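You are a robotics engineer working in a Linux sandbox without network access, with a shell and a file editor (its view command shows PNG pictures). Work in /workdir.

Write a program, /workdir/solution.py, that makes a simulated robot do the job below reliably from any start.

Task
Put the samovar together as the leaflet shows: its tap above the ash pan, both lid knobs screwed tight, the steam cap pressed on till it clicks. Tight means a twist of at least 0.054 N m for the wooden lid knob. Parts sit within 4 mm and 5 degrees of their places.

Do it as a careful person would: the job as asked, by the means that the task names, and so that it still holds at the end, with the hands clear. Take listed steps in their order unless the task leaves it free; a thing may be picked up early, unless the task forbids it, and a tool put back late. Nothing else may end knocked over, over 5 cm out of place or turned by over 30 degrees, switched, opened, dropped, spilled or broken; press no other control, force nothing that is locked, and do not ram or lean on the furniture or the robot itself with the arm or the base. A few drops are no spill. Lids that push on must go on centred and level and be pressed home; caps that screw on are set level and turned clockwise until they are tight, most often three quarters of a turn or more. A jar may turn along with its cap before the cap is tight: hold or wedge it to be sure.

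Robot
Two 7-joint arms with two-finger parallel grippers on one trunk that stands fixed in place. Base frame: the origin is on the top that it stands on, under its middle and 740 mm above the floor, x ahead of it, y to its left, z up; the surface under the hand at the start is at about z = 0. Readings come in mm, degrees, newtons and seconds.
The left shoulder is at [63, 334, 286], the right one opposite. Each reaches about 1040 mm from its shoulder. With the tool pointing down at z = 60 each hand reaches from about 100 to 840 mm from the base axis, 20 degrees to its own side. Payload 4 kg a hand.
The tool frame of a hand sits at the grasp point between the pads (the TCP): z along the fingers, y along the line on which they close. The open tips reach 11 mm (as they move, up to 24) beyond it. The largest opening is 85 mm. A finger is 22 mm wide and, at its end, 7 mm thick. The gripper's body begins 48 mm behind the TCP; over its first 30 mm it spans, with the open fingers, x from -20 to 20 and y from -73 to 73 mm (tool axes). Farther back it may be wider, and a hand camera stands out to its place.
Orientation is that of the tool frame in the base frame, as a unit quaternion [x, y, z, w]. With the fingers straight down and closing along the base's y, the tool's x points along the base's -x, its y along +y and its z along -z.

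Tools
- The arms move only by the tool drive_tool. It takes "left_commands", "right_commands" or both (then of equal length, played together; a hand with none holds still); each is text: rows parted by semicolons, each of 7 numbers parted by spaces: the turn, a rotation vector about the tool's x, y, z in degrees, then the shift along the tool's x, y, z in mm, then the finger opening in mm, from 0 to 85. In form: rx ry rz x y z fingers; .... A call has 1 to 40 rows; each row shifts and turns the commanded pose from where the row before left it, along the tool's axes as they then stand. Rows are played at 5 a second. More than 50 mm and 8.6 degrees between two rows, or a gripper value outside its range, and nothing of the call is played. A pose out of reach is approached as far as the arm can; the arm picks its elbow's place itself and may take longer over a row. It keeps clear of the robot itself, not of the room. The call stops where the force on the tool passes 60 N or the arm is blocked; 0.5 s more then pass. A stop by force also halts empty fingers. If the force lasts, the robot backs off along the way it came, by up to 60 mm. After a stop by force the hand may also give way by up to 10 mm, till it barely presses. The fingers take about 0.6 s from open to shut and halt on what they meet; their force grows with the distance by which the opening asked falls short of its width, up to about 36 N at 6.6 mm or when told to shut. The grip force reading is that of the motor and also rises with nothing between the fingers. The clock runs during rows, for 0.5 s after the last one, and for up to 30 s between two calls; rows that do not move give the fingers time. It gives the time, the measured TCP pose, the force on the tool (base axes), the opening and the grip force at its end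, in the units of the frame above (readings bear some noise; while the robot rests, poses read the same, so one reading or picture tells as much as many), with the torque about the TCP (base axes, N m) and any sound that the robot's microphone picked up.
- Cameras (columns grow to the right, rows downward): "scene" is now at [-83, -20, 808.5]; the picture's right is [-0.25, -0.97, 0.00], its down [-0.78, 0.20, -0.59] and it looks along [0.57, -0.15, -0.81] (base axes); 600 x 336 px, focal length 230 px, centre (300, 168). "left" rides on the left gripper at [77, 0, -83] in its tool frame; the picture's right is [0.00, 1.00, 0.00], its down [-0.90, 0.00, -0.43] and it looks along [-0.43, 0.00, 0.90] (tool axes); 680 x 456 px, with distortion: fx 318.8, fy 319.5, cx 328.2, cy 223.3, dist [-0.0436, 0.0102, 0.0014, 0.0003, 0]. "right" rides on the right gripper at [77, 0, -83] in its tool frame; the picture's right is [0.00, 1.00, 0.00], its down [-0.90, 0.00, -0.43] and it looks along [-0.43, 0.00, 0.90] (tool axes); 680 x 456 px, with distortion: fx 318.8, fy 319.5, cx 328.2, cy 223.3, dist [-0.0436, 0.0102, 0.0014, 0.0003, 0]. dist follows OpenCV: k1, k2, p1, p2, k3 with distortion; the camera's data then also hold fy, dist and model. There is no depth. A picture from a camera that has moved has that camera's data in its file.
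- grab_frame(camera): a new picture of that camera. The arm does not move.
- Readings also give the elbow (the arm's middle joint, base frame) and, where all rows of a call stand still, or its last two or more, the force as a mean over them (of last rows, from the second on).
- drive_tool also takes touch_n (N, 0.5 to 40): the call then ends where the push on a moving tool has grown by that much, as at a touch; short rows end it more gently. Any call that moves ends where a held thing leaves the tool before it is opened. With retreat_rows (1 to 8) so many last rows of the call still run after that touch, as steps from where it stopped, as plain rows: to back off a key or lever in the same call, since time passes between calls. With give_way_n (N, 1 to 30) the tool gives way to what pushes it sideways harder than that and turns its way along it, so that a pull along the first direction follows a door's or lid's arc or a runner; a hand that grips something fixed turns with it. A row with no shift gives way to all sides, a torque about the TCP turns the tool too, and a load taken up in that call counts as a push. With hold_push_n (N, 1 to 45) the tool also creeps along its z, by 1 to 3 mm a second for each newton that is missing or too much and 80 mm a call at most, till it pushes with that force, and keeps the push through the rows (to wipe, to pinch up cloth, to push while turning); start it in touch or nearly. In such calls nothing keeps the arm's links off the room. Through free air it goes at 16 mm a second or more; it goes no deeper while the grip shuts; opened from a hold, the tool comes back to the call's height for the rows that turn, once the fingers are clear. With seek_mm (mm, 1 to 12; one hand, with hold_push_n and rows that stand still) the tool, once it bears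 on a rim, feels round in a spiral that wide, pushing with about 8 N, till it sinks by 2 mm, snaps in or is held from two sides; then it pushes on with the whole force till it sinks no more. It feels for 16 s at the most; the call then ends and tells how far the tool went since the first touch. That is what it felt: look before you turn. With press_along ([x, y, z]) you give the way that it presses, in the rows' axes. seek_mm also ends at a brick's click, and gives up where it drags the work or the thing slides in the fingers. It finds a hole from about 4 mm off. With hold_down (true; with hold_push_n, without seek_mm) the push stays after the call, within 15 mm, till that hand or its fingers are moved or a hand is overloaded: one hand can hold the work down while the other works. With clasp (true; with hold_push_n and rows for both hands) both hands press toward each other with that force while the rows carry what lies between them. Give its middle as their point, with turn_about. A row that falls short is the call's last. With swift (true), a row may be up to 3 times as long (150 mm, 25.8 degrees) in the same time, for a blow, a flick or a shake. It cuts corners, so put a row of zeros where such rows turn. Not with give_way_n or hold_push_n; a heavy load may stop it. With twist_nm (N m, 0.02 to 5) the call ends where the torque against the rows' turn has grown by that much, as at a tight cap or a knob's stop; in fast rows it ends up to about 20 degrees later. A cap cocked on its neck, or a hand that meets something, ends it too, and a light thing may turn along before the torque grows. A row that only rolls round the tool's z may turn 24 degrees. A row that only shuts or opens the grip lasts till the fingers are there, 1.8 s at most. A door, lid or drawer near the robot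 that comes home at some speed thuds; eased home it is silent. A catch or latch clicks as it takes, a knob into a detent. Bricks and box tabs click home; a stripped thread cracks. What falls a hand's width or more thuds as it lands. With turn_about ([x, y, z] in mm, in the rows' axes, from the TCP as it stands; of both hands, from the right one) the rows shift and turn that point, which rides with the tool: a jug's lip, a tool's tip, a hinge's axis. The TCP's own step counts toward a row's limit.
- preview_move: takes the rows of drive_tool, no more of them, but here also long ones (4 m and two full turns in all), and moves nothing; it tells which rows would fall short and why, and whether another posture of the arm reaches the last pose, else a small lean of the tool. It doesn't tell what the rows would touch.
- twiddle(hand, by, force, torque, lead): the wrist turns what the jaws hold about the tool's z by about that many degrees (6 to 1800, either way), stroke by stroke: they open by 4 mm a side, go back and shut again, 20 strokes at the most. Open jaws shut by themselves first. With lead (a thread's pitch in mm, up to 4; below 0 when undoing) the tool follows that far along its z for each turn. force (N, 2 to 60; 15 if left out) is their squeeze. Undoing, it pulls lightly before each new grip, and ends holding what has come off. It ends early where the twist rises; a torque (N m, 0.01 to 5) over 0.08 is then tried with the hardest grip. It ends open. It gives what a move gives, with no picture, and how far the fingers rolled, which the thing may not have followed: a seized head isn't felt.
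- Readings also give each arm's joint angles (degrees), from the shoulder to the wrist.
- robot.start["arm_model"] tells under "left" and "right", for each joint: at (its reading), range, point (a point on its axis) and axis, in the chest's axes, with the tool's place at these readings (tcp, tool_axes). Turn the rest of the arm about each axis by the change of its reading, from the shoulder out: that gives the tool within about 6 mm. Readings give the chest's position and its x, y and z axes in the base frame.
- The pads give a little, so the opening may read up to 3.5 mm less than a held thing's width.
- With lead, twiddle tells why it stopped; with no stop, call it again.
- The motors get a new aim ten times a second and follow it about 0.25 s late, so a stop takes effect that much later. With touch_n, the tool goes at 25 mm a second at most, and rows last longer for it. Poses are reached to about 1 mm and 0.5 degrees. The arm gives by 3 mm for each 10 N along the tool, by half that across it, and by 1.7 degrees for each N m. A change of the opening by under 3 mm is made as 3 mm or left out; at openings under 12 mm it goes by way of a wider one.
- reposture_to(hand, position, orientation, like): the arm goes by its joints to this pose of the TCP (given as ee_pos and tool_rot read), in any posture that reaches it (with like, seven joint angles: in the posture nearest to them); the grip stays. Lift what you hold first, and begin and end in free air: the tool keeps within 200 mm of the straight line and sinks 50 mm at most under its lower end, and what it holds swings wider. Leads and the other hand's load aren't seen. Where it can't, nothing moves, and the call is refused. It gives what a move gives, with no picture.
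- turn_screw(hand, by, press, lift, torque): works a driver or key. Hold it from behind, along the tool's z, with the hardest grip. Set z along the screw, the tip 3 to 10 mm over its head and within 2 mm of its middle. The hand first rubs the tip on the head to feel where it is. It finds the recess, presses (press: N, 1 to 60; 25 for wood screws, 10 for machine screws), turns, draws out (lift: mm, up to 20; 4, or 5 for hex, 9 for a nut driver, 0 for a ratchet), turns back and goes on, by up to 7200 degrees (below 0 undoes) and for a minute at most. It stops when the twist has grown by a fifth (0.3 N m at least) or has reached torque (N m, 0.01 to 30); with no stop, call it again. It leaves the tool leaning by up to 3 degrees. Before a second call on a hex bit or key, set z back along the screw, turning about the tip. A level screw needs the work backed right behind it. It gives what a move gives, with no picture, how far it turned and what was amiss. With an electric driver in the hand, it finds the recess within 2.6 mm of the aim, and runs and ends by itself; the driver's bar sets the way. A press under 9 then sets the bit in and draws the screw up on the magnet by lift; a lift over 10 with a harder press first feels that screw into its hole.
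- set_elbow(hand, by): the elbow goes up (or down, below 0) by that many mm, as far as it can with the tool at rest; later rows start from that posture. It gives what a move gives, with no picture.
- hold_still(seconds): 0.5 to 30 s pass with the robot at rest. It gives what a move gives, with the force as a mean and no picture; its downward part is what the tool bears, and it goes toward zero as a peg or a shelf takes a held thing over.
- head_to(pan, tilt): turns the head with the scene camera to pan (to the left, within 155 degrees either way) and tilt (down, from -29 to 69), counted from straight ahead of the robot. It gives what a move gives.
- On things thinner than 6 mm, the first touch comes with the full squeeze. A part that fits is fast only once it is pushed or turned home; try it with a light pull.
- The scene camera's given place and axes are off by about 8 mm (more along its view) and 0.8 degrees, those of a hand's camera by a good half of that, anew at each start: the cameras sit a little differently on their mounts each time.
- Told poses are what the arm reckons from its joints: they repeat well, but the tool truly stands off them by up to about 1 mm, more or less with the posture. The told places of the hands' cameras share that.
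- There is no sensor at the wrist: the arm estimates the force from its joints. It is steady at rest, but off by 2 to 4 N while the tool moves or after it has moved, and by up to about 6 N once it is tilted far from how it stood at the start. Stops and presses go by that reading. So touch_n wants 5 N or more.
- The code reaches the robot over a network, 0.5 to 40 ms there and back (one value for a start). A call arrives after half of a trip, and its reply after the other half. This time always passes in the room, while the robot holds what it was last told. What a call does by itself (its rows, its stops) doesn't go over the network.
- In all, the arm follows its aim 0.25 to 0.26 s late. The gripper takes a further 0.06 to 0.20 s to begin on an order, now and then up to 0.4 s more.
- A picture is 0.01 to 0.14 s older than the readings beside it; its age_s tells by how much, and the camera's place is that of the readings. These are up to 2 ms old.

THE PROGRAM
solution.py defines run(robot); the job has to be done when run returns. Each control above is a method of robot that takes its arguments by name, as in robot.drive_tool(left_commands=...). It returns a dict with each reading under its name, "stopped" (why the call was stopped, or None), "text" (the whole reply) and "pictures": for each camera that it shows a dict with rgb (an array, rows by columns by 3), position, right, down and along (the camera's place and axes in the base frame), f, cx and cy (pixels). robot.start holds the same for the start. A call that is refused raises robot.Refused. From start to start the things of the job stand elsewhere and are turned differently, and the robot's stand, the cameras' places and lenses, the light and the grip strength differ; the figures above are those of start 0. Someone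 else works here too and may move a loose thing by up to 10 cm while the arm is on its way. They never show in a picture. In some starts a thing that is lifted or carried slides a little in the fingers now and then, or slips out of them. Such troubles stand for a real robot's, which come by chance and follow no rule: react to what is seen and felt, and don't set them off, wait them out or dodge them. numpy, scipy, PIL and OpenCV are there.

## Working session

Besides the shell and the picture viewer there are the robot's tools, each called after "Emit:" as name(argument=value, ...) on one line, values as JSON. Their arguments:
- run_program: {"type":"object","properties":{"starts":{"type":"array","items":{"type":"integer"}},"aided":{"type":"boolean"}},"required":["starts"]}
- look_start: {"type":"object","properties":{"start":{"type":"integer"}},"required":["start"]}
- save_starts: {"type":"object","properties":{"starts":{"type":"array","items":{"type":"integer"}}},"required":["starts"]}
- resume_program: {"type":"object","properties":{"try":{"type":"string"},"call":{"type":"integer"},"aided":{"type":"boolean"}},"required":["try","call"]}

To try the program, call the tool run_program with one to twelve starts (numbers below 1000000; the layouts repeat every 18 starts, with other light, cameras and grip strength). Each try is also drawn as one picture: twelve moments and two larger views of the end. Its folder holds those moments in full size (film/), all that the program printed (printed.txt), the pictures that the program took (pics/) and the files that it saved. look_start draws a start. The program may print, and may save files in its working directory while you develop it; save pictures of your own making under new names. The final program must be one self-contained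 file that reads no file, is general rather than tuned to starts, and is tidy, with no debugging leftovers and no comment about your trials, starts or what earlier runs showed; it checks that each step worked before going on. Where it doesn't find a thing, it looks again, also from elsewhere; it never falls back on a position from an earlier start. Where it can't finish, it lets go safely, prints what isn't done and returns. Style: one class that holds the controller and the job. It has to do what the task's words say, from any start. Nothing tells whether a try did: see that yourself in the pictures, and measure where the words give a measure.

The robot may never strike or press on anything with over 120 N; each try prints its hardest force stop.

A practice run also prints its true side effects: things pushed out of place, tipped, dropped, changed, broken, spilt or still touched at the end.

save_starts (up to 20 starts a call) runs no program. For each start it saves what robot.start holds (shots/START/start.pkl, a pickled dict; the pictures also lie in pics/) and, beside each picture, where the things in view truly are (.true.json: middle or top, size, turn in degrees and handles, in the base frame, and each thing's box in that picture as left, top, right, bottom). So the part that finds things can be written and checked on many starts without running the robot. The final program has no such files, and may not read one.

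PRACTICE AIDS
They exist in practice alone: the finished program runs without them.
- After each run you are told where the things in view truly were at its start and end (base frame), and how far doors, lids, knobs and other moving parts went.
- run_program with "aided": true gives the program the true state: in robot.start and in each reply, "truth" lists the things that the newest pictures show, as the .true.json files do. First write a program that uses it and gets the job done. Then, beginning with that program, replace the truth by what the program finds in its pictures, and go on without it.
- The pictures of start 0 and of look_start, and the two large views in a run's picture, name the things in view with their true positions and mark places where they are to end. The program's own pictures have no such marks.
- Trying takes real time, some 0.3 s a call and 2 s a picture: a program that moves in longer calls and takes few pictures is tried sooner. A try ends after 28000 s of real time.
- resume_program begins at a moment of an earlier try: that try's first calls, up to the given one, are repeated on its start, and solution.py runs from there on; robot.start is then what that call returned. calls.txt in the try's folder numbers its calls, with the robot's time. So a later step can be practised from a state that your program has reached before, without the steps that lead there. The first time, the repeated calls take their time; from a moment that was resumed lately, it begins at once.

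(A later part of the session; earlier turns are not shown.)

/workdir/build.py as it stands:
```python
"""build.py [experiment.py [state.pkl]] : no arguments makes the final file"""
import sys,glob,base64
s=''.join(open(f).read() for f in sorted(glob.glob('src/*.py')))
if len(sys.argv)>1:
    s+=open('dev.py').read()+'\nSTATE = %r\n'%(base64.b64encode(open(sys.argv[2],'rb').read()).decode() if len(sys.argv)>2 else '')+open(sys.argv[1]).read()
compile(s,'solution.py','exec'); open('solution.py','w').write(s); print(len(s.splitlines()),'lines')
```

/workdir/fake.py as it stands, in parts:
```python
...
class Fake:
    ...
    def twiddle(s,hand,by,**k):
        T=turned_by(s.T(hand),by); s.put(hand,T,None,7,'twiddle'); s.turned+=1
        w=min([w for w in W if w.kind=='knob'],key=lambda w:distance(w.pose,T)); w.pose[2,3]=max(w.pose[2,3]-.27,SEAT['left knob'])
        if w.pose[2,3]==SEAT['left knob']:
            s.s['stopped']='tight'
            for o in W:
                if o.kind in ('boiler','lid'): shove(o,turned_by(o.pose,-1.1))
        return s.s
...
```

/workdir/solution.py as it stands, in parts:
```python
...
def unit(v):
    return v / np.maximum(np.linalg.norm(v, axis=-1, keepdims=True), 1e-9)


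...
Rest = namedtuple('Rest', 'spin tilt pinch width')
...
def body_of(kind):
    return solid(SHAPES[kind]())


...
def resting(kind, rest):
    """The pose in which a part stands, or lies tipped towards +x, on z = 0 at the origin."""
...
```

```bash
cd /workdir && cat x7.py; grep -h -i "drop" runs/017_start*/lines.txt | cut -c1-130 | sort -k3,4 | head -90
```

```text
def experiment(d):
    import random
    rng = random.Random(int(abs(d.state['right_ee_pos'][0] * 10 + d.state['left_ee_pos'][1] * 7 + d.state['left_ee_pos'][0] * 1000)))
    d.survey(); d.front_known = True
    board = [t for s in d.shots for t in s['truth'] if t['name'] == 'boiler board'][0]; bx, by = board['centre'][:2]; d.say('board', board)
    flat = [(x, y) for x in (610, 670) for y in (by + 200, by + 262, by + 324)] + [(x, y) for x in (290,) for y in (by - 60, by + 10, by + 80, by + 150, by + 220)] + [(bx + 110, by - 100)]
    edges = [(bx - 160, by + 90), (bx - 100, by + 160), (bx + 20, by + 160), (bx - 160, by - 30)]
    steps = {s.name: s for s in STEPS}; out = []
    for name in ('tap plug', 'flue pipe', 'left knob', 'right knob', 'steam cap', 'crown', 'strainer', 'teapot lid', 'teapot'):
        step, part = steps[name], d.parts[name]
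        h, v, edge = rng.choice((35, 35, 80, 160, 280)), rng.choice((0, 100, 200, 200)), rng.random() < 0.2
        try:
            if part.lost: continue
            obst = d.obstacles(part); R = np.ptp(part.body.rough[:, 0]) / 2
            spots = [np.array(p) + [rng.uniform(-3, 3), rng.uniform(-3, 3)] for p in (edges if edge else []) + rng.sample(flat, len(flat))]
            for n, p in enumerate(spots):
                if obst.query([[*p, z] for z in (10, 40, 80)])[0].min() < R + 22: continue
                spot = upright((*p, 8 + h), yaw_of(part.pose)); plan = d.plan(step, part.pose, spot, 20 * UP)
                if plan: break
            else: d.say('no spot', name); continue
            edge = edge and n < 4; hand = plan.hand
            d.take(step, plan); d.lift()
            over = turned_by(spot, plan.spin) @ inverse(d.held.pose)
            fall = 0.3 + np.sqrt(2 * (h + 8) / 9810); way = np.array([1., 0, 0]) if p[0] > 450 else np.array([0, 1., 0])
            d.travel(hand, moved(over, -way * v * (0.4 + fall - 0.25))); d.look(hand)
            sh = over[:3, :3].T @ way * v / 5; w = min(85, d.held.grip.release + 6); d.held = None
            d.state = d.robot.drive_tool(**{hand + '_commands': ';'.join('0 0 0 %.2f %.2f %.2f %.1f' % (*sh * (k < 5), 0 if k < 2 else w) for k in range(9))}); d.opening[hand] = w; d.aim[hand] = d.tool(hand)
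            heard = re.findall(r'heard: (.*)', d.state['text'])
            d.glide(hand, raised(d.aim[hand], max(0, 230 - d.aim[hand][2, 3])) if d.aim[hand][2, 3] < 230 else d.aim[hand], 20); d.look(hand)
            ts = [t for t in d.robot.truth if TRUE.get(t['name']) == part.kind]
            t = min(ts, key=lambda t: np.linalg.norm(np.array(t['centre'][:2]) - p)) if ts else None
            d.say('DROP', name, 'h', h, 'v', v, 'edge' * edge, heard, t and ((np.array(t['centre'][:2]) - p).round(), 'z', t['foot_top_z'], 'tilt', t['tilt']))
            if t: part.pose = upright((*t['centre'][:2], t['foot_top_z'][0]), t['yaw'])
            else: part.lost = True
        except Setback as e:
            d.say('SETBACK', name, e)
            if d.held: d.recover()
            d.look(hand); d.say('AFTER', name, [(t['centre'], t['tilt']) for t in d.robot.truth if TRUE.get(t['name']) == part.kind]); part.lost = True
        d.dump()
    for spot in ((600, by + 260), (330, by + 60), (450, by + 120)): d.look_all_round('right', np.array(spot))
    d.mark()
125 DROP crown h 80 v 200  ['thud, thud, thud'] (array([-1044.,   478.]), 'z', [-762.0, -647.0], 'tilt', 79)
133 DROP crown h 160 v 200  ['thud'] (array([  2., -40.]), 'z', [8.0, 49.0], 'tilt', 0)
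133 DROP crown h 280 v 200  ['thud'] (array([-161., -177.]), 'z', [0.0, 41.0], 'tilt', 0)
134 DROP crown h 35 v 0  [] (array([3., 4.]), 'z', [0.0, 41.0], 'tilt', 0)
134 DROP crown h 35 v 200  [] (array([-4.,  2.]), 'z', [8.0, 49.0], 'tilt', 0)
135 DROP crown h 280 v 200  ['thud, thud, thud'] (array([-120., -942.]), 'z', [-737.0, -696.0], 'tilt', 0)
135 DROP crown h 80 v 0  ['thud'] (array([ 12., -63.]), 'z', [0.0, 41.0], 'tilt', 0)
136 DROP crown h 35 v 200  [] (array([-10.,   5.]), 'z', [0.0, 41.0], 'tilt', 0)
136 DROP crown h 80 v 100  [] (array([18.,  2.]), 'z', [8.0, 49.0], 'tilt', 0)
140 DROP crown h 35 v 200  [] (array([-21.,   0.]), 'z', [8.0, 49.0], 'tilt', 0)
141 DROP crown h 80 v 200  [] (array([-6., -1.]), 'z', [8.0, 49.0], 'tilt', 0)
67 DROP flue pipe h 80 v 100  ['thud, thud, thud'] (array([ 553., -261.]), 'z', [-752.0, -680.0], 'tilt', 92)
72 DROP flue pipe h 160 v 200  ['thud'] (array([-140.,  -69.]), 'z', [-16.0, 63.0], 'tilt', 92)
75 DROP flue pipe h 160 v 200  ['thud'] (array([ -1., -14.]), 'z', [0.0, 150.0], 'tilt', 0)
75 DROP flue pipe h 280 v 200  ['thud'] (array([-145., -189.]), 'z', [-10.0, 58.0], 'tilt', 92)
76 DROP flue pipe h 160 v 100  ['thud, thud'] (array([ 335., -115.]), 'z', [-756.0, -677.0], 'tilt', 92)
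76 DROP flue pipe h 35 v 200  [] (array([  1., -13.]), 'z', [0.0, 150.0], 'tilt', 0)
77 DROP flue pipe h 160 v 100  ['thud, thud, thud'] (array([54., -1.]), 'z', [-755.0, -677.0], 'tilt', 92)
78 DROP flue pipe h 35 v 200  [] (array([2., 1.]), 'z', [0.0, 150.0], 'tilt', 0)
79 DROP flue pipe h 35 v 100 edge [] (array([65., 68.]), 'z', [-6.0, 56.0], 'tilt', 93)
79 DROP flue pipe h 80 v 200  ['thud, thud'] (array([293., -31.]), 'z', [-755.0, -678.0], 'tilt', 92)
80 DROP flue pipe h 80 v 200 edge [] (array([  1., -39.]), 'z', [37.0, 195.0], 'tilt', 8)
81 DROP left knob h 160 v 100  ['thud'] (array([2., 0.]), 'z', [0.0, 26.0], 'tilt', 0)
87 DROP left knob h 80 v 200  [] (array([-19.,   0.]), 'z', [8.0, 34.0], 'tilt', 0)
89 DROP left knob h 35 v 0  [] (array([-8., 64.]), 'z', [-4.0, 23.0], 'tilt', 90)
90 DROP left knob h 160 v 200  ['thud'] (array([ -2., 140.]), 'z', [4.0, 31.0], 'tilt', 90)
91 DROP left knob h 280 v 200  ['thud'] (array([  42., -204.]), 'z', [-4.0, 23.0], 'tilt', 90)
91 DROP left knob h 35 v 0  [] (array([-1.,  1.]), 'z', [0.0, 26.0], 'tilt', 0)
91 DROP left knob h 35 v 0  [] (array([-5., 70.]), 'z', [-4.0, 23.0], 'tilt', 90)
93 DROP left knob h 80 v 0  [] (array([-0., -0.]), 'z', [0.0, 26.0], 'tilt', 0)
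93 DROP left knob h 80 v 0 edge [] (array([  5., -57.]), 'z', [4.0, 31.0], 'tilt', 90)
94 DROP left knob h 80 v 200  [] (array([-1., -6.]), 'z', [0.0, 26.0], 'tilt', 0)
97 DROP left knob h 80 v 100  [] (array([-7., 70.]), 'z', [-4.0, 23.0], 'tilt', 90)
101 DROP right knob h 280 v 200  ['thud, thud, thud, thud'] (array([-134.,  -14.]), 'z', [-744.0, -717.0], 'tilt', 90)
103 DROP right knob h 160 v 200  ['thud'] (array([50.,  2.]), 'z', [-4.0, 23.0], 'tilt', 90)
104 DROP right knob h 35 v 0  [] (array([-1., 75.]), 'z', [4.0, 31.0], 'tilt', 90)
105 DROP right knob h 160 v 200  ['thud'] (array([ 45., -95.]), 'z', [-4.0, 23.0], 'tilt', 90)
105 DROP right knob h 280 v 0  ['thud'] (array([ -60., -113.]), 'z', [-5.0, 31.0], 'tilt', 57)
106 DROP right knob h 35 v 200  [] (array([-81., -15.]), 'z', [-5.0, 31.0], 'tilt', 124)
107 DROP right knob h 160 v 200  ['thud'] (array([-23., -19.]), 'z', [-4.0, 23.0], 'tilt', 90)
107 DROP right knob h 280 v 0  ['thud'] (array([132.,  99.]), 'z', [4.0, 31.0], 'tilt', 90)
107 DROP right knob h 35 v 0  [] (array([-1.,  0.]), 'z', [8.0, 34.0], 'tilt', 0)
110 DROP right knob h 35 v 100  [] (array([-2.,  0.]), 'z', [0.0, 26.0], 'tilt', 0)
96 DROP right knob h 80 v 200  [] (array([ 82., 151.]), 'z', [4.0, 31.0], 'tilt', 90)
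110 DROP steam cap h 280 v 0  ['thud'] (array([-1., -0.]), 'z', [0.0, 18.0], 'tilt', 0)
119 DROP steam cap h 160 v 100  ['thud'] (array([0., 3.]), 'z', [0.0, 18.0], 'tilt', 0)
119 DROP steam cap h 35 v 0  [] (array([-1., -1.]), 'z', [0.0, 18.0], 'tilt', 0)
119 DROP steam cap h 35 v 100  [] (array([23., 38.]), 'z', [-3.0, 18.0], 'tilt', 90)
119 DROP steam cap h 35 v 200  [] (array([8., 0.]), 'z', [0.0, 18.0], 'tilt', 0)
119 DROP steam cap h 80 v 200  ['thud'] (array([-25.,   2.]), 'z', [0.0, 18.0], 'tilt', 0)
120 DROP steam cap h 160 v 200  ['thud'] (array([-6., 12.]), 'z', [-3.0, 18.0], 'tilt', 90)
121 DROP steam cap h 160 v 100  ['thud'] (array([-5., -2.]), 'z', [0.0, 18.0], 'tilt', 0)
122 DROP steam cap h 160 v 100  ['thud'] (array([-1., 18.]), 'z', [-3.0, 18.0], 'tilt', 90)
126 DROP steam cap h 35 v 200  [] (array([-2., -2.]), 'z', [0.0, 18.0], 'tilt', 0)
140 DROP strainer h 160 v 100  ['thud'] (array([-56.,  74.]), 'z', [-1.0, 46.0], 'tilt', 175)
143 DROP strainer h 160 v 200  ['thud'] (array([  -0., -127.]), 'z', [168.0, 209.0], 'tilt', 0)
147 DROP strainer h 280 v 0  ['thud'] (array([-38.,  14.]), 'z', [-10.0, 58.0], 'tilt', 78)
148 DROP strainer h 160 v 200  ['thud, thud, thud'] (array([ 560., -517.]), 'z', [-756.0, -676.0], 'tilt', 78)
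149 DROP strainer h 160 v 0  ['thud'] (array([42., 67.]), 'z', [0.0, 41.0], 'tilt', 180)
149 DROP strainer h 160 v 200  ['thud'] (array([-154.,  -31.]), 'z', [0.0, 41.0], 'tilt', 180)
149 DROP strainer h 280 v 0  ['thud'] (array([32., 94.]), 'z', [0.0, 41.0], 'tilt', 180)
149 DROP strainer h 280 v 0  ['thud, thud'] (array([-182., -182.]), 'z', [0.0, 41.0], 'tilt', 180)
151 DROP strainer h 35 v 200 edge [] (array([ -6., -14.]), 'z', [8.0, 49.0], 'tilt', 0)
153 DROP strainer h 80 v 200  [] (array([ 30., -89.]), 'z', [0.0, 41.0], 'tilt', 180)
157 DROP strainer h 160 v 0  ['thud'] (array([-17., -32.]), 'z', [-18.0, 66.0], 'tilt', 78)
60 DROP tap plug h 160 v 200  ['thud'] (array([-1.,  3.]), 'z', [0.0, 54.0], 'tilt', 0)
60 DROP tap plug h 35 v 0  [] (array([-1., -0.]), 'z', [8.0, 62.0], 'tilt', 0)
60 DROP tap plug h 80 v 200  ['thud'] (array([ 19., -15.]), 'z', [1.0, 30.0], 'tilt', 100)
61 DROP tap plug h 160 v 200 edge ['thud'] (array([ 3., 34.]), 'z', [0.0, 39.0], 'tilt', 78)
61 DROP tap plug h 35 v 200  [] (array([-2.,  3.]), 'z', [0.0, 54.0], 'tilt', 0)
61 DROP tap plug h 80 v 200  [] (array([ 30., -23.]), 'z', [-7.0, 22.0], 'tilt', 100)
61 DROP tap plug h 80 v 200  [] (array([-10.,   1.]), 'z', [0.0, 54.0], 'tilt', 0)
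62 DROP tap plug h 160 v 200 edge ['thud'] (array([-4., -8.]), 'z', [0.0, 54.0], 'tilt', 1)
62 DROP tap plug h 80 v 200  ['thud'] (array([ 0., 44.]), 'z', [-8.0, 31.0], 'tilt', 78)
63 DROP tap plug h 35 v 200 edge [] (array([-21.,   1.]), 'z', [-7.0, 22.0], 'tilt', 100)
176 DROP teapot h 160 v 100  ['thud'] (array([-13., -10.]), 'z', [0.0, 66.0], 'tilt', 0)
179 DROP teapot h 160 v 100  ['thud'] (array([-21.,   0.]), 'z', [0.0, 66.0], 'tilt', 0)
180 DROP teapot h 80 v 100  [] (array([ 19., -44.]), 'z', [-43.0, 128.0], 'tilt', 69)
197 DROP teapot h 35 v 200  [] (array([-4., -0.]), 'z', [0.0, 66.0], 'tilt', 0)
155 DROP teapot lid h 280 v 100  ['thud'] (array([ 7., 60.]), 'z', [0.0, 30.0], 'tilt', 0)
159 DROP teapot lid h 80 v 200  [] (array([-218.,  440.]), 'z', [8.0, 38.0], 'tilt', 0)
162 DROP teapot lid h 280 v 0  ['thud'] (array([-3., -6.]), 'z', [8.0, 38.0], 'tilt', 0)
163 DROP teapot lid h 80 v 200  ['thud'] (array([-33.,  21.]), 'z', [0.0, 30.0], 'tilt', 0)
164 DROP teapot lid h 280 v 200  ['crash, thud'] (array([-14703.,   9858.]), 'z', [-60782.0, -60725.0], 'tilt', 156)
164 DROP teapot lid h 280 v 200  ['thud'] (array([23., 88.]), 'z', [0.0, 30.0], 'tilt', 0)
165 DROP teapot lid h 80 v 200 edge [] (array([-25.,  33.]), 'z', [19.0, 78.0], 'tilt', 33)
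166 DROP teapot lid h 280 v 100  ['thud'] (array([43., 58.]), 'z', [-2.0, 33.0], 'tilt', 4)
166 DROP teapot lid h 35 v 100  [] (array([9., 2.]), 'z', [0.0, 30.0], 'tilt', 0)
172 DROP teapot lid h 80 v 100  ['thud'] (array([12.,  5.]), 'z', [0.0, 30.0], 'tilt', 0)
174 DROP teapot lid h 160 v 0  ['thud'] (array([-2.,  3.]), 'z', [0.0, 30.0], 'tilt', 0)
```

```bash
cd /workdir && cat src/a_geom.py; cat fake.py
```

```text
"""Assemble the samovar: find each part by its 3-D edge model, carry it, seat it, check it."""
import re
from collections import namedtuple
from contextlib import suppress
from functools import lru_cache, partial
from itertools import accumulate, combinations, islice, product
from types import SimpleNamespace as Record

import cv2
import numpy as np
from scipy.ndimage import binary_erosion
from scipy.spatial import cKDTree
from scipy.spatial.transform import Rotation

UP = np.array([0.0, 0.0, 1.0])


# ---------------------------------------------------------------- poses (4 x 4, mm and degrees)

def unit(v):
    return v / np.maximum(np.linalg.norm(v, axis=-1, keepdims=True), 1e-9)


def wrap(angle, period=360):
    return (angle + period / 2) % period - period / 2


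def frame(at=(0, 0, 0), turn=(0, 0, 0)):
    """The pose at a point, turned by a rotation vector."""
    pose = np.eye(4)
    pose[:3, :3] = Rotation.from_rotvec(np.radians(turn)).as_matrix()
    pose[:3, 3] = at
    return pose


def upright(at, yaw):
    return frame(at, (0, 0, yaw))


def inverse(pose):
    return np.linalg.inv(pose)


def carry(pose, points):
    return np.asarray(points, float) @ pose[:3, :3].T + pose[:3, 3]


def turn_of(pose):
    return Rotation.from_matrix(pose[:3, :3]).as_rotvec(degrees=True)


def yaw_of(pose):
    return np.degrees(np.arctan2(pose[1, 0] - pose[0, 1], pose[0, 0] + pose[1, 1]))


def tilt_of(pose):
    return np.degrees(np.arccos(np.clip(pose[2, 2], -1, 1)))


def moved(pose, shift=(0, 0, 0), turn=(0, 0, 0)):
    """The pose shifted along, and turned in place about, the axes of the outer frame."""
    out = frame(turn=turn) @ pose
    out[:3, 3] = pose[:3, 3] + shift
    return out


def raised(pose, height):
    return moved(pose, UP * height)


def turned_by(pose, yaw):
    """The pose turned about its own z."""
    return pose @ upright((0, 0, 0), yaw)


def distance(a, b):
    return np.linalg.norm((a - b)[:3, 3])


def bearing(start, end):
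    return np.degrees(np.arctan2(end[1] - start[1], end[0] - start[0]))


def aimed(at, axis):
    """A pose at a point whose z runs along the axis."""
    axis = unit(np.asarray(axis, float))
    hinge = np.cross(UP, axis)
    angle = np.degrees(np.arctan2(np.linalg.norm(hinge), axis[2]))
    return frame(at, unit(hinge + [1e-7, 0, 0]) * angle)


# ---------------------------------------------------------------- shapes
# A shape lists samples of its edges (point, tangent, the normals of the two faces that meet there,
# and how plainly the edge shows when it is no outline) and can tell which points lie inside it.

def spaced(a, b, step=2.0):
    count = max(1, int(round(np.linalg.norm(b - a) / step)))
    return a + (b - a) * ((np.arange(count) + 0.5) / count)[:, None]


def edge_rows(points, tangent, first, second, crease):
    rows = np.empty((len(points), 13))
    rows[:, 0:3], rows[:, 3:6], rows[:, 6:9], rows[:, 9:12], rows[:, 12] = points, tangent, first, second, crease
    return rows


def area_test(outline):
    """A test for points lying within a plane outline."""
    low = outline.min(0) - 1
    size = ((outline.max(0) + 1 - low) * 4).astype(int)
    mask = np.zeros(size[::-1] + 1, np.uint8)
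    cv2.fillPoly(mask, [np.round((outline - low) * 4).astype(np.int32)], 1)
    return lambda u, v: mask[np.clip(np.round((v - low[1]) * 4), 0, size[1]).astype(int),
                             np.clip(np.round((u - low[0]) * 4), 0, size[0]).astype(int)] > 0


def placed(rows, inside, pose):
    rows = rows.copy()
    rows[:, :12] = (rows[:, :12].reshape(-1, 3) @ pose[:3, :3].T).reshape(-1, 12)
    rows[:, :3] += pose[:3, 3]
    back = inverse(pose)
    return Record(rows=rows, inside=lambda points: inside(carry(back, points)))


def lathe(profile, at=(0, 0, 0), axis=UP, crease=0.3):
    """A turned shape; the profile is a closed line of (radius, height), up the outside and down the inside."""
    profile = np.array(profile, float)
    following = np.roll(profile, -1, axis=0)
    ways = unit(following - profile)
    count = 8 * int(np.clip(profile[:, 0].max() / 3, 3, 16))
    angles = np.arange(count) * 2 * np.pi / count

    def around(radial, height, offset=0.0):
        return np.c_[radial * np.cos(angles + offset), radial * np.sin(angles + offset), np.full(count, height)]

    rows, half = [], np.pi / count
    for start, end, way, before in zip(profile, following, ways, np.roll(ways, 1, axis=0)):
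        normal, earlier = (way[1], -way[0]), (before[1], -before[0])
        if start[0] > 0:
            rows.append(edge_rows(around(*start), around(1, 0, np.pi / 2), around(*earlier), around(*normal),
                                  crease * (way @ before < 0.8)))
        if abs(way[1]) > 0.2 and start[0] + end[0] > 0:
            rows += [edge_rows(around(*point), around(*way), around(*normal, -half), around(*normal, half), 0)
                     for point in spaced(start, end)]
    within = area_test(profile)
    return placed(np.vstack(rows), lambda p: within(np.hypot(p[:, 0], p[:, 1]), p[:, 2]), aimed(at, axis))


def prism(outline, low, high, pose=np.eye(4), crease=0.3):
    """An anticlockwise outline in x and y, drawn out from one height to another."""
    outline = np.array(outline, float)
    corners = np.c_[outline, np.zeros(len(outline))]
    following = np.roll(corners, -1, axis=0)
    normals = np.cross(unit(following - corners), UP)
    rows = []
    for start, end, normal, earlier in zip(corners, following, normals, np.roll(normals, 1, axis=0)):
        rows.append(edge_rows(spaced(start + UP * low, start + UP * high), UP, earlier, normal, crease))
        for height, face in ((low, -UP), (high, UP)):
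            rows.append(edge_rows(spaced(start, end) + UP * height, unit(end - start), normal, face, crease))
    within = area_test(outline)
    return placed(np.vstack(rows), lambda p: within(p[:, 0], p[:, 1]) & (p[:, 2] >= low) & (p[:, 2] <= high), pose)


def block(xs, ys, zs, crease=0.3):
    (left, right), (front, back) = sorted(xs), sorted(ys)
    return prism([(left, front), (right, front), (right, back), (left, back)], *zs, crease=crease)


def marking(outline, pose):
    """A figure drawn on a level face, which lies at the given pose."""
    corners = np.c_[outline, np.full(len(outline), 0.2)]
    rows = [edge_rows(spaced(a, b), unit(b - a), UP, UP, 0.9) for a, b in zip(corners, np.roll(corners, -1, axis=0))]
    return placed(np.vstack(rows), lambda points: np.zeros(len(points), bool), pose)


def rod(*knots):
    """A bent round bar through knots of (x, y, z, radius)."""
    knots, pieces = np.array(knots, float), []
    for a, b in zip(knots, knots[1:]):
        length = np.linalg.norm(b[:3] - a[:3])
        piece = lathe([(0, 0), (a[3], 0), (b[3], length), (0, length)], a[:3], b[:3] - a[:3], crease=0)
        piece.rows = piece.rows[np.abs(piece.rows[:, 3:6] @ unit(b[:3] - a[:3])) > 0.5]
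        pieces.append(piece)
    return pieces


def thinned(points, spacing):
    cells = (points // spacing).astype(int) @ [1, 1000, 1000000]
    return points[np.unique(cells, return_index=True)[1]]


def solid(shapes):
    """Shapes joined into one body, with a grid of the millimetre cubes that it fills and points on its skin."""
    rows = np.vstack([shape.rows for shape in shapes])
    owner = np.repeat(np.arange(len(shapes)), [len(shape.rows) for shape in shapes])
    beside = 0.7 * (rows[:, 6:9] - rows[:, 9:12])
    seam = np.any([(owner != number) & (shape.inside(rows[:, :3] + beside) | shape.inside(rows[:, :3] - beside))
                   for number, shape in enumerate(shapes)], axis=0)
    low = np.floor(rows[:, :3].min(0)) - 2
    filled = np.zeros((rows[:, :3].max(0) - low + 4).astype(int), bool)
    for shape in shapes:
        a = np.maximum((shape.rows[:, :3].min(0) - low - 1).astype(int), 1)
        b = np.minimum((shape.rows[:, :3].max(0) - low + 2).astype(int), np.array(filled.shape) - 1)
        for level in range(a[2], b[2]):
            cells = np.mgrid[a[0]:b[0], a[1]:b[1], level:level + 1].reshape(3, -1).T
            filled[a[0]:b[0], a[1]:b[1], level] |= shape.inside(cells + low + 0.5).reshape((b - a)[:2])
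    skin = np.argwhere(filled & ~binary_erosion(filled)) + low + 0.5
    return Record(rows=rows, seam=seam, low=low, filled=filled, skin=thinned(skin, 3), rough=thinned(skin, 12))


def blocked(body, pose, points, eye):
    """Which of the points the body hides from the eye."""
    back = inverse(pose)
    start = carry(back, points) - body.low
    way = unit(carry(back, eye) - body.low - start) + 1e-9
    size = np.array(body.filled.shape)
    a, b = -start / way, (size - start) / way
    enter = np.maximum(np.minimum(a, b).max(1), 0)
    leave = np.minimum(np.maximum(a, b).min(1), np.linalg.norm(points - eye, axis=1) - 25)
    hidden = leave > enter
    if hidden.any():
        steps = np.arange(0, (leave - enter)[hidden].max(), 1.0)
        along = np.minimum(enter[hidden, None] + steps, leave[hidden, None]).astype(np.float32)
        cells = [np.clip(start[hidden, i, None] + along * way[hidden, i, None], 0, size[i] - 1).astype(np.int16)
                 for i in range(3)]
        hidden[hidden] = body.filled[tuple(cells)].any(1)
    return hidden
"""a kinematic stand-in with oracle vision, to catch plain bugs: python fake.py START [loud] [trouble...]"""
import sys,pickle,json,glob,os,numpy as np,time
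exec(open('solution.py').read())
st=sys.argv[1]; S=pickle.load(open(f'shots/{st}/start.pkl','rb')); truth=[]
for f in glob.glob(f'shots/{st}/pics/*.true.json'):
    for t in json.load(open(f))['things']:
        if not any(t['name']==u['name'] and t['centre']==u['centre'] for u in truth): truth.append(t)
TROUBLE=sys.argv[3:]
W=[Record(kind=TRUE[t['name']],pose=true_pose(t),t=t) for t in truth if t['name'] in TRUE]
LEAF=[w for w in W if w.kind=='leaflet']; W=[w for w in W if w.kind!='leaflet']
assert len(W)==14,[w.kind for w in W]
def nearest(body,pose):
    k=([k for k in SHAPES if body_of(k) is body]+['lid'])[0]
    return min([w for w in W if w.kind==k],key=lambda w:distance(w.pose,pose))
def like(w,pose):
    p=w.pose; per={'grate':36,'foot':90,'tap plug':180,'lid':360,'ash pan':360,'boiler':360,'teapot':360}.get(w.kind,1e-3)
    d=yaw_of(inverse(p)@pose); return turned_by(p,d-wrap(d,per))
def fit(tracks,views,others=(),scales=(),mount=None):
    for t in tracks:
        w=nearest(t.body,t.pose); ok=distance(w.pose,t.pose)<(30 if w.kind=='boiler' else 14) and len(views)
        t.score=.7 if ok else .1; t.seen=100
        if ok: t.pose=like(w,t.pose)
    return tracks[0]
likeliest=lambda views,body,pose,*a,**k:pose
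facing=lambda views,kind,pose:pose
def recess_contrast(view,foot): return .5*(abs(yaw_of(inverse(nearest(body_of('foot'),foot).pose)@foot))<10)
def leaflet_face(views):
    if not LEAF: return np.zeros((0,3))
    t=LEAF[0].t; P=upright([*t['centre'][:2],0],t['yaw'])
    return carry(P,[(x,-96+z*.5,z) for x in range(-210,211,10) for z in range(0,270,10)])
def free_pixels(v): return None
def make_view(p,m=None): return Record(pose=frame(p['position']),told=frame(p['position']),screens=[])
def search(s,parts,views):
    for p in parts: p.lost=True
    for p in parts:
        c=[w for w in W if w.kind==p.kind and not any(q.pose is not None and not q.lost and q.kind==p.kind and distance(q.pose,w.pose)<9 for q in s.parts.values())
           and sum(np.linalg.norm((v.pose-w.pose)[:2,3])<250 for v in views)>1]
        if c: p.pose=turned_by(c[0].pose,90*(p.kind=='foot')); p.lost=False
def calibrate(s,h,views): s.mounts[h].known=any(v.hand==h for v in views)
def examine(s,part):
    hand=s.nearest_hand(middle_of(part)); spot=middle_of(part); side=np.degrees(np.arctan2(*(SHOULDER[hand][:2]-spot)[::-1])); s.make_way_for(hand); v=s.look_from(hand,part,(side-65,side+65),-15)
    if len(v)<2: print('   examine views',len(v),spot)
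    part.pose=nearest(part.body,part.pose).pose
    if 30<tilt_of(part.pose)<170 and part.kind!='tap plug': part.pose=min((turned_by(part.pose,a) for a in range(360)),key=lambda P:P[2,0])
    return Record(pose=part.pose,score=.7,seen=100)
SamovarAssembler.examine=examine
LAST=[0]; _take=SamovarAssembler.take
def take(s,plan):
    LAST[0]=plan.grip
    if tilt_of(s.parts[plan.step.name].pose)>30: print('    salvage',plan.hand,'cost %.0f gc %.0f'%(plan.cost,plan.grip.cost))
    _take(s,plan)
SamovarAssembler.take=take
RNG=np.random.default_rng(int(os.environ.get('SEED',0)))
SamovarAssembler.search=search; SamovarAssembler.calibrate=calibrate
def shove(w,P):
    on=[st.kind for st in STEPS if st.base==w.kind]
    for o in W:
        if o.kind in on and any(distance(w.pose@frame(st.seat),o.pose)<7 for st in STEPS if st.base==w.kind and st.kind==o.kind): shove(o,P@inverse(w.pose)@o.pose)
    w.pose=P
class Fake:
    class Refused(Exception): pass
    def __init__(s): s.start=dict(S,truth=truth*('truth' in TROUBLE),stopped=None,text=''); s.s=dict(s.start); s.held=None; s.turned=0; s.cost={}; s.nheld=0
    def put(s,h,T,q,dt,what):
        s.s=dict(s.s,stopped=None,text=''); s.s[h+'_ee_pos']=T[:3,3].tolist(); s.s[h+'_tool_rot']=Rotation.from_matrix(T[:3,:3]).as_quat().tolist(); s.s['time_s']+=dt
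        s.cost[what]=s.cost.get(what,0)+dt
        if q is None:
            q,m=joint_angles(h,T); assert m>0,('reach',T)
        s.s[h+'_joint angles']=list(q)
        if s.held and s.held[0]==h:
            shove(s.held[1],T@s.held[2]); s.nheld+=1
            if 'drop:'+s.held[1].kind.replace(' ','_') in TROUBLE and s.nheld==2:
                TROUBLE.remove('drop:'+s.held[1].kind.replace(' ','_')); w=s.held[1]; w.pose=upright((*(w.pose[:2,3]+5),8),yaw_of(w.pose)+10); s.held=None; s.s[h+'_width']=0
            if s.held: s.fall(h)
        return s.s
    def fall(s,h):
        w=s.held[1]; key='fall:'+w.kind.replace(' ','_')
        if key in TROUBLE and s.nheld==int(os.environ.get('NH',1)):
            TROUBLE.remove(key); r=FALLEN[w.kind][RNG.integers(len(FALLEN[w.kind]))]; tree=cKDTree(np.vstack([carry(o.pose,body_of(o.kind).skin)[:,:2] for o in W if o is not w]))
            while True:
                xy=w.pose[:2,3]+RNG.uniform(-70,70,2); P=upright((*xy,8*RNG.integers(2)),RNG.uniform(0,360))@resting(w.kind,r)
                if tree.query(carry(P,body_of(w.kind).skin)[:,:2])[0].min()>2 and xy[0]<715: break
            w.pose=P; s.held=None; s.s[h+'_width']=0; print('FELL',w.kind,r.tilt,xy.round(),'top to %.0f'%np.degrees(np.arctan2(P[1,2],P[0,2])),'gap %.0f'%tree.query(carry(P,body_of(w.kind).skin)[:,:2])[0].min(),'t%.0f'%s.s['time_s'])
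    def T(s,h): return frame(s.s[h+'_ee_pos'],Rotation.from_quat(s.s[h+'_tool_rot']).as_rotvec(degrees=True))
    def drive_tool(s,**k):
        h='left' if 'left_commands' in k else 'right'; T=T0=s.T(h); rows=[[float(x) for x in r.split()] for r in k[h+'_commands'].split(';')]
        assert len(rows)<=40; stop=None; dt=.5; text=''
        for v in rows:
            assert np.linalg.norm(v[3:6])<=50 and np.linalg.norm(v[:3])<=8.6 and 0<=v[6]<=85,v
            T2=T@frame(v[3:6],v[:3]); dt+=max(.2,np.linalg.norm(v[3:6])/25*('touch_n' in k))
            if s.held and s.held[0]==h and 'touch_n' in k:
                w=s.held[1]; P=T2@s.held[2]; step=[x for x in STEPS if x.kind==w.kind][0]
                z=8 if np.linalg.norm((P-W0.pose)[:2,3])>110 else SEAT[step.name]+step.proud
                low=carry(P,body_of(w.kind).rows[:,:3])[:,2].min() if z==8 else P[2,3]
                if low<z and step.way[2]: T=raised(T2,z-low); stop="row's line"; break
            if not s.held and k.get('touch_n',0)>=16: text='heard: snap'; w=[w for w in W if w.kind=='steam cap'][0]; w.pose[2,3]=SEAT['steam cap']; stop="row's line"; break
            T=T2
            if 'twist_nm' in k and RNG.random()<.1: stop='twist'; break
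        q=s.s[h+'_joint angles']; roll=np.abs(T[:3,2:]-T0[:3,2:]).max()<.01
        s.put(h,T,[*q[:6],q[6]+SENSE[h][6]*sum(r[2] for r in rows)] if roll else None,dt,'roll' if roll and len(rows)>1 else 'drive'); o=rows[-1][6]
        assert abs(s.s[h+'_joint angles'][6])<=175
        if o==0 and not s.held and s.s[h+'_width']>0:
            c=[(np.linalg.norm(carry(w.pose,g.pose[:3,3])-T[:3,3]),i,g.width) for i,w in enumerate(W) for x in STEPS if x.kind==w.kind for g in (x.grips+x.turning if tilt_of(w.pose)<30 else salvage(x,rest_at(w.kind,w.pose),0).grips)]
            if min(c)[0]<(8 if tilt_of(W[min(c)[1]].pose)<30 else 35): w=W[min(c)[1]]; s.held=(h,w,inverse(T)@w.pose,min(c)[2] if tilt_of(w.pose)<30 else LAST[0].width); s.nheld=0
        if o>0 and s.held and s.held[0]==h: s.held=None
        s.s[h+'_width']=s.held[3] if s.held and s.held[0]==h else o; s.s['stopped']=stop; s.s['text']=text; return s.s
    def reposture_to(s,hand,position,orientation,like):
        for t in list(TROUBLE):
            if t.startswith('move:') and s.s['time_s']>float(t.split(':')[2]):
                TROUBLE.remove(t); w=[w for w in W if w.kind==t.split(':')[1].replace('_',' ')][0]; shove(w,moved(w.pose,(-50,40,0),(0,0,20)))
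        return s.put(hand,frame(position,Rotation.from_quat(orientation).as_rotvec(degrees=True)),like,1+np.abs(np.subtract(like,s.s[hand+'_joint angles'])).max()/20,'reposture')
    def twiddle(s,hand,by,**k):
        T=turned_by(s.T(hand),by); s.put(hand,T,None,7,'twiddle'); s.turned+=1
        w=min([w for w in W if w.kind=='knob'],key=lambda w:distance(w.pose,T)); w.pose[2,3]=max(w.pose[2,3]-.27,SEAT['left knob'])
        if w.pose[2,3]==SEAT['left knob']:
            s.s['stopped']='tight'
            for o in W:
                if o.kind in ('boiler','lid'): shove(o,turned_by(o.pose,-1.1))
        return s.s
    def grab_frame(s,camera):
        N={v:k for k,v in TRUE.items()}
        T=[dict(name=N[w.kind],centre=carry(w.pose,[*OFFSET.get(w.kind,(0,0)),62.7 if w.kind=='boiler' else 10]).round().tolist(),yaw=round(yaw_of(w.pose)),tilt=round(tilt_of(w.pose)),foot_top_z=[w.pose[2,3],0]) for w in W]
        return dict(pictures={camera:{}},text='',truth=T*('live' in TROUBLE))
W0=[w for w in W if w.kind=='foot'][0]; SEAT={'foot':0}
for x in STEPS: SEAT[x.name]=SEAT[x.base]+x.seat[2]
os.makedirs('/tmp/fake',exist_ok=True); os.chdir('/tmp/fake'); t=time.time()
Dev.say=lambda s,*a: print(s.robot.n,*a) if sys.argv[2:3]==['loud'] or a[0] in ('SETBACK','end') and sys.argv[2:3]!=['quiet'] else 0
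F=Fake(); run(F); print(st,'sim %.0f'%F.s['time_s'],{k:round(v) for k,v in F.cost.items()},'cpu %.0f'%(time.time()-t))
```

```bash
cd /workdir && cat mv.py; python mv.py 024 2>&1 | cut -c1-200 | tail -30; python mv.py 018 2>&1 | cut -c1-200 | tail; python mv.py 025_start151 | cut -c1-200; grep -H "not where it was" runs/0{16,18,24,25}*/lines.txt
```

```text
"""jumps of things that were not held: python mv.py RUNPREFIX"""
import sys,glob,pickle,numpy as np
for run in sorted(glob.glob('runs/%s*'%sys.argv[1])):
    shots=pickle.load(open(run+'/shots.pkl','rb')); last={}; out=[]; touched={}
    for s in shots:
        if s['held']: touched[s['held'].split()[-1]]=s['n']
        for t in s['truth']:
            k=t['name']
            if 'knob' in k or 'shirt' in k: continue
            if k in last:
                n,u=last[k]; d=np.subtract(t['centre'],u['centre']); dy=(t['yaw']-u['yaw']+180)%360-180
                if (np.linalg.norm(d)>4 or abs(dy)>8) and touched.get(k.split()[-1],-9)<n: out.append('%d-%d %s %s y%.0f'%(n,s['n'],k,d.round().astype(int).tolist(),dy))
            last[k]=(s['n'],t)
    print(run[5:],' | '.join(out[:7]))
024_start150 307-346 tap plug [-2, -8, 0] y-4
024_start151 319-321 boiler lid [-1, 2, 5] y-1 | 319-321 steam cap [-1, 2, 6] y-1 | 321-324 boiler lid [0, -3, -7] y2 | 321-324 steam cap [1, -3, -7] y2 | 324-363 tap plug [-2, -4, 0] y-1 | 377-385 bo
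024_start152 116-120 samovar foot [8, 5, 0] y-7 | 116-120 fire grate [8, 5, 0] y-12 | 116-120 ash pan [8, 2, 0] y-7
024_start153 
024_start154 189-192 flue pipe [0, 0, 0] y10 | 249-288 steam cap [3, 4, 0] y-4 | 354-393 tap plug [-2, -6, 0] y-3 | 436-444 boiler lid [0, 1, 0] y11 | 436-444 steam cap [-1, -8, 0] y11 | 557-561 tea s
024_start155 80-87 fire grate [4, 1, 0] y-14 | 323-364 tap plug [2, -4, 0] y-3 | 323-364 steam cap [3, 6, 0] y-5 | 386-425 flue pipe [-2, -1, 0] y13 | 386-425 tap plug [-3, -7, 0] y-3
024_start156 186-189 tap plug [0, 0, 0] y-20 | 196-200 steam cap [0, 0, 0] y-11 | 365-404 tap plug [-3, -4, 0] y-3 | 421-428 tap plug [1, 1, 0] y22
024_start157 275-278 teapot crown [9, 74, 0] y5 | 295-334 steam cap [1, 6, 0] y-6 | 354-393 boiler lid [-3, 0, 0] y-9 | 354-393 steam cap [-3, 6, 0] y-8 | 408-416 boiler lid [0, 0, 0] y15 | 408-416 st
024_start158 264-305 steam cap [3, 7, 0] y-8
024_start159 55-62 ash pan [-31, -4, -1] y1 | 222-225 samovar foot [-6, 1, 0] y1 | 237-240 samovar foot [-8, 0, 0] y0 | 379-382 samovar foot [-5, 0, 0] y0 | 382-384 samovar foot [17, -1, 0] y-1 | 384-
024_start160 306-347 tap plug [1, -8, 0] y-3 | 361-369 tap plug [-2, 5, 0] y4
024_start167 137-141 samovar foot [10, -1, 0] y8 | 137-141 fire grate [9, -1, 0] y9 | 137-141 ash pan [11, 0, 0] y8 | 167-171 fire grate [-2, 1, 0] y15 | 171-178 samovar foot [-20, 7, 0] y-32 | 171-17
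018_start134 186-189 flue pipe [-1, 1, 0] y10 | 186-189 tap plug [0, 1, 0] y-30 | 302-341 boiler lid [-3, -3, 0] y-7 | 302-341 tap plug [-1, -7, 0] y-4 | 302-341 steam cap [-3, 3, 0] y-7
018_start135 242-281 steam cap [2, 4, 0] y-4
018_start136 190-194 steam cap [1, 1, 0] y-10 | 294-333 tap plug [-2, -4, 0] y-1
018_start137 201-205 steam cap [0, 0, 0] y-9 | 258-297 steam cap [2, 5, 0] y-4 | 332-371 tap plug [-3, -5, 0] y-3
018_start138 120-124 samovar foot [-8, -13, 0] y7 | 120-124 fire grate [-9, -13, 0] y12 | 120-124 ash pan [-6, -12, 0] y7
018_start139 266-305 tap plug [1, -4, 0] y-2 | 324-363 tap plug [-1, -6, 0] y-4 | 324-363 steam cap [-3, 4, 0] y-8
018_start140 237-278 steam cap [1, 4, 0] y-3 | 298-337 tap plug [-3, -4, 0] y-2
018_start141 135-137 samovar boiler [-5, -4, 7] y3 | 137-140 samovar foot [6, -1, 0] y2 | 137-140 fire grate [6, -1, 0] y2 | 137-140 samovar boiler [10, 2, -7] y-2 | 137-140 ash pan [6, 0, 0] y2
018_start142 110-114 samovar foot [-2, -21, 0] y6 | 110-114 fire grate [-1, -21, 0] y6 | 110-114 ash pan [-2, -18, 0] y7 | 314-355 steam cap [-1, 5, 0] y-4 | 380-419 steam cap [-3, 3, 0] y-5
018_start149 102-105 samovar foot [45, -86, 0] y11 | 109-113 samovar foot [2, 16, 0] y1 | 113-115 samovar foot [10, 65, 0] y8
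025_start151 
runs/016_start128/lines.txt:521 SETBACK crown it is not where it was
runs/016_start130/lines.txt:122 SETBACK grate it is not where it was
runs/016_start131/lines.txt:93 SETBACK ash pan it is not where it was
runs/018_start141/lines.txt:183 SETBACK tap plug it is not where it was
runs/018_start149/lines.txt:142 SETBACK ash pan it is not where it was
runs/024_start154/lines.txt:561 SETBACK strainer it is not where it was
runs/024_start157/lines.txt:423 SETBACK crown it is not where it was
runs/025_start151/lines.txt:243 SETBACK right knob it is not where it was
```

```bash
cd /workdir
python build.py >/dev/null; cat > rests.py <<'E'
exec(open('solution.py').read())
from scipy.spatial import ConvexHull
rng=np.random.default_rng(0)
for kind in ('ash pan','grate','boiler','tap plug','flue pipe','lid','steam cap','knob','crown','teapot','strainer','teapot lid'):
    b=body_of(kind); com=(np.argwhere(b.filled)+b.low+.5).mean(0); P=b.rows[:,:3]; P=P[ConvexHull(P).vertices]-com
    D=unit(rng.normal(size=(600,3))); step=.15
    for it in range(400):
        T=unit(D[:,None]+step*rng.normal(size=(600,6,3))*rng.random((600,6,1))); T=np.concatenate([D[:,None],T],1)
        H=(T@P.T).max(2); D=T[np.arange(600),H.argmin(1)]; step=max(step*.98,.004) if it else .05
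    up=-D; tilt=np.degrees(np.arccos(up[:,2])); spin=-np.degrees(np.arctan2(up[:,1],-up[:,0]))*-1
    import collections
    C=collections.Counter((int(round(t)), 0 if kind not in ('ash pan','boiler','tap plug','teapot','lid') or t<2 or t>179 else int(round(s/3)*3)) for t,s in zip(tilt,spin))
    print(kind,com.round(1),[(k,round(v/6)) for k,v in C.most_common(9) if v>6])
print(resting('ash pan',Rest(90,90,0,0))[2,:3], resting('ash pan',Rest(30,90,0,0))[2,:3])
E
python rests.py
```

```text
ash pan [ 0.   8.1 11.1] [((0, 0), 38), ((177, -90), 35), ((90, -177), 10), ((90, -3), 6), ((90, -90), 6), ((90, 126), 3)]
grate [0.  0.  4.3] [((144, 0), 54), ((0, 0), 44), ((180, 0), 2)]
boiler [ 0.  -3.9 58.7] [((180, 0), 20), ((0, 0), 14), ((66, 156), 10), ((66, 24), 9), ((112, 126), 8), ((82, -129), 7), ((112, 54), 7), ((82, -51), 6), ((69, -33), 6)]
tap plug [-0.  0. 26.] [((101, 96), 20), ((101, 84), 16), ((101, -96), 16), ((101, -84), 12), ((78, 0), 4), ((78, 180), 2), ((78, 171), 2), ((78, -180), 1)]
flue pipe [ 0.   0.  71.8] [((92, 0), 97), ((0, 0), 2), ((180, 0), 2)]
lid [ 0.   0.4 10. ] [((180, 0), 50), ((0, 0), 47), ((179, 0), 2)]
steam cap [0.  0.  7.7] [((90, 0), 63), ((138, 0), 19), ((0, 0), 15), ((180, 0), 3)]
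knob [ 0.   0.  13.4] [((90, 0), 82), ((131, 0), 8), ((180, 0), 6), ((0, 0), 5)]
crown [ 0.   0.  24.7] [((66, 0), 52), ((180, 0), 32), ((0, 0), 15)]
teapot [-0.3  0.  31.2] [((0, 0), 22), ((180, 0), 14), ((67, -57), 3), ((67, 57), 2), ((67, 132), 2), ((67, 123), 2), ((67, -54), 2), ((67, -129), 2), ((135, 114), 2)]
strainer [ 0.   0.  22.3] [((78, 0), 66), ((180, 0), 22), ((0, 0), 12)]
teapot lid [0.  0.  8.6] [((135, 0), 53), ((0, 0), 46)]
[-2.22044605e-16  1.00000000e+00  2.22044605e-16] [-8.66025404e-01  5.00000000e-01  2.22044605e-16]
```

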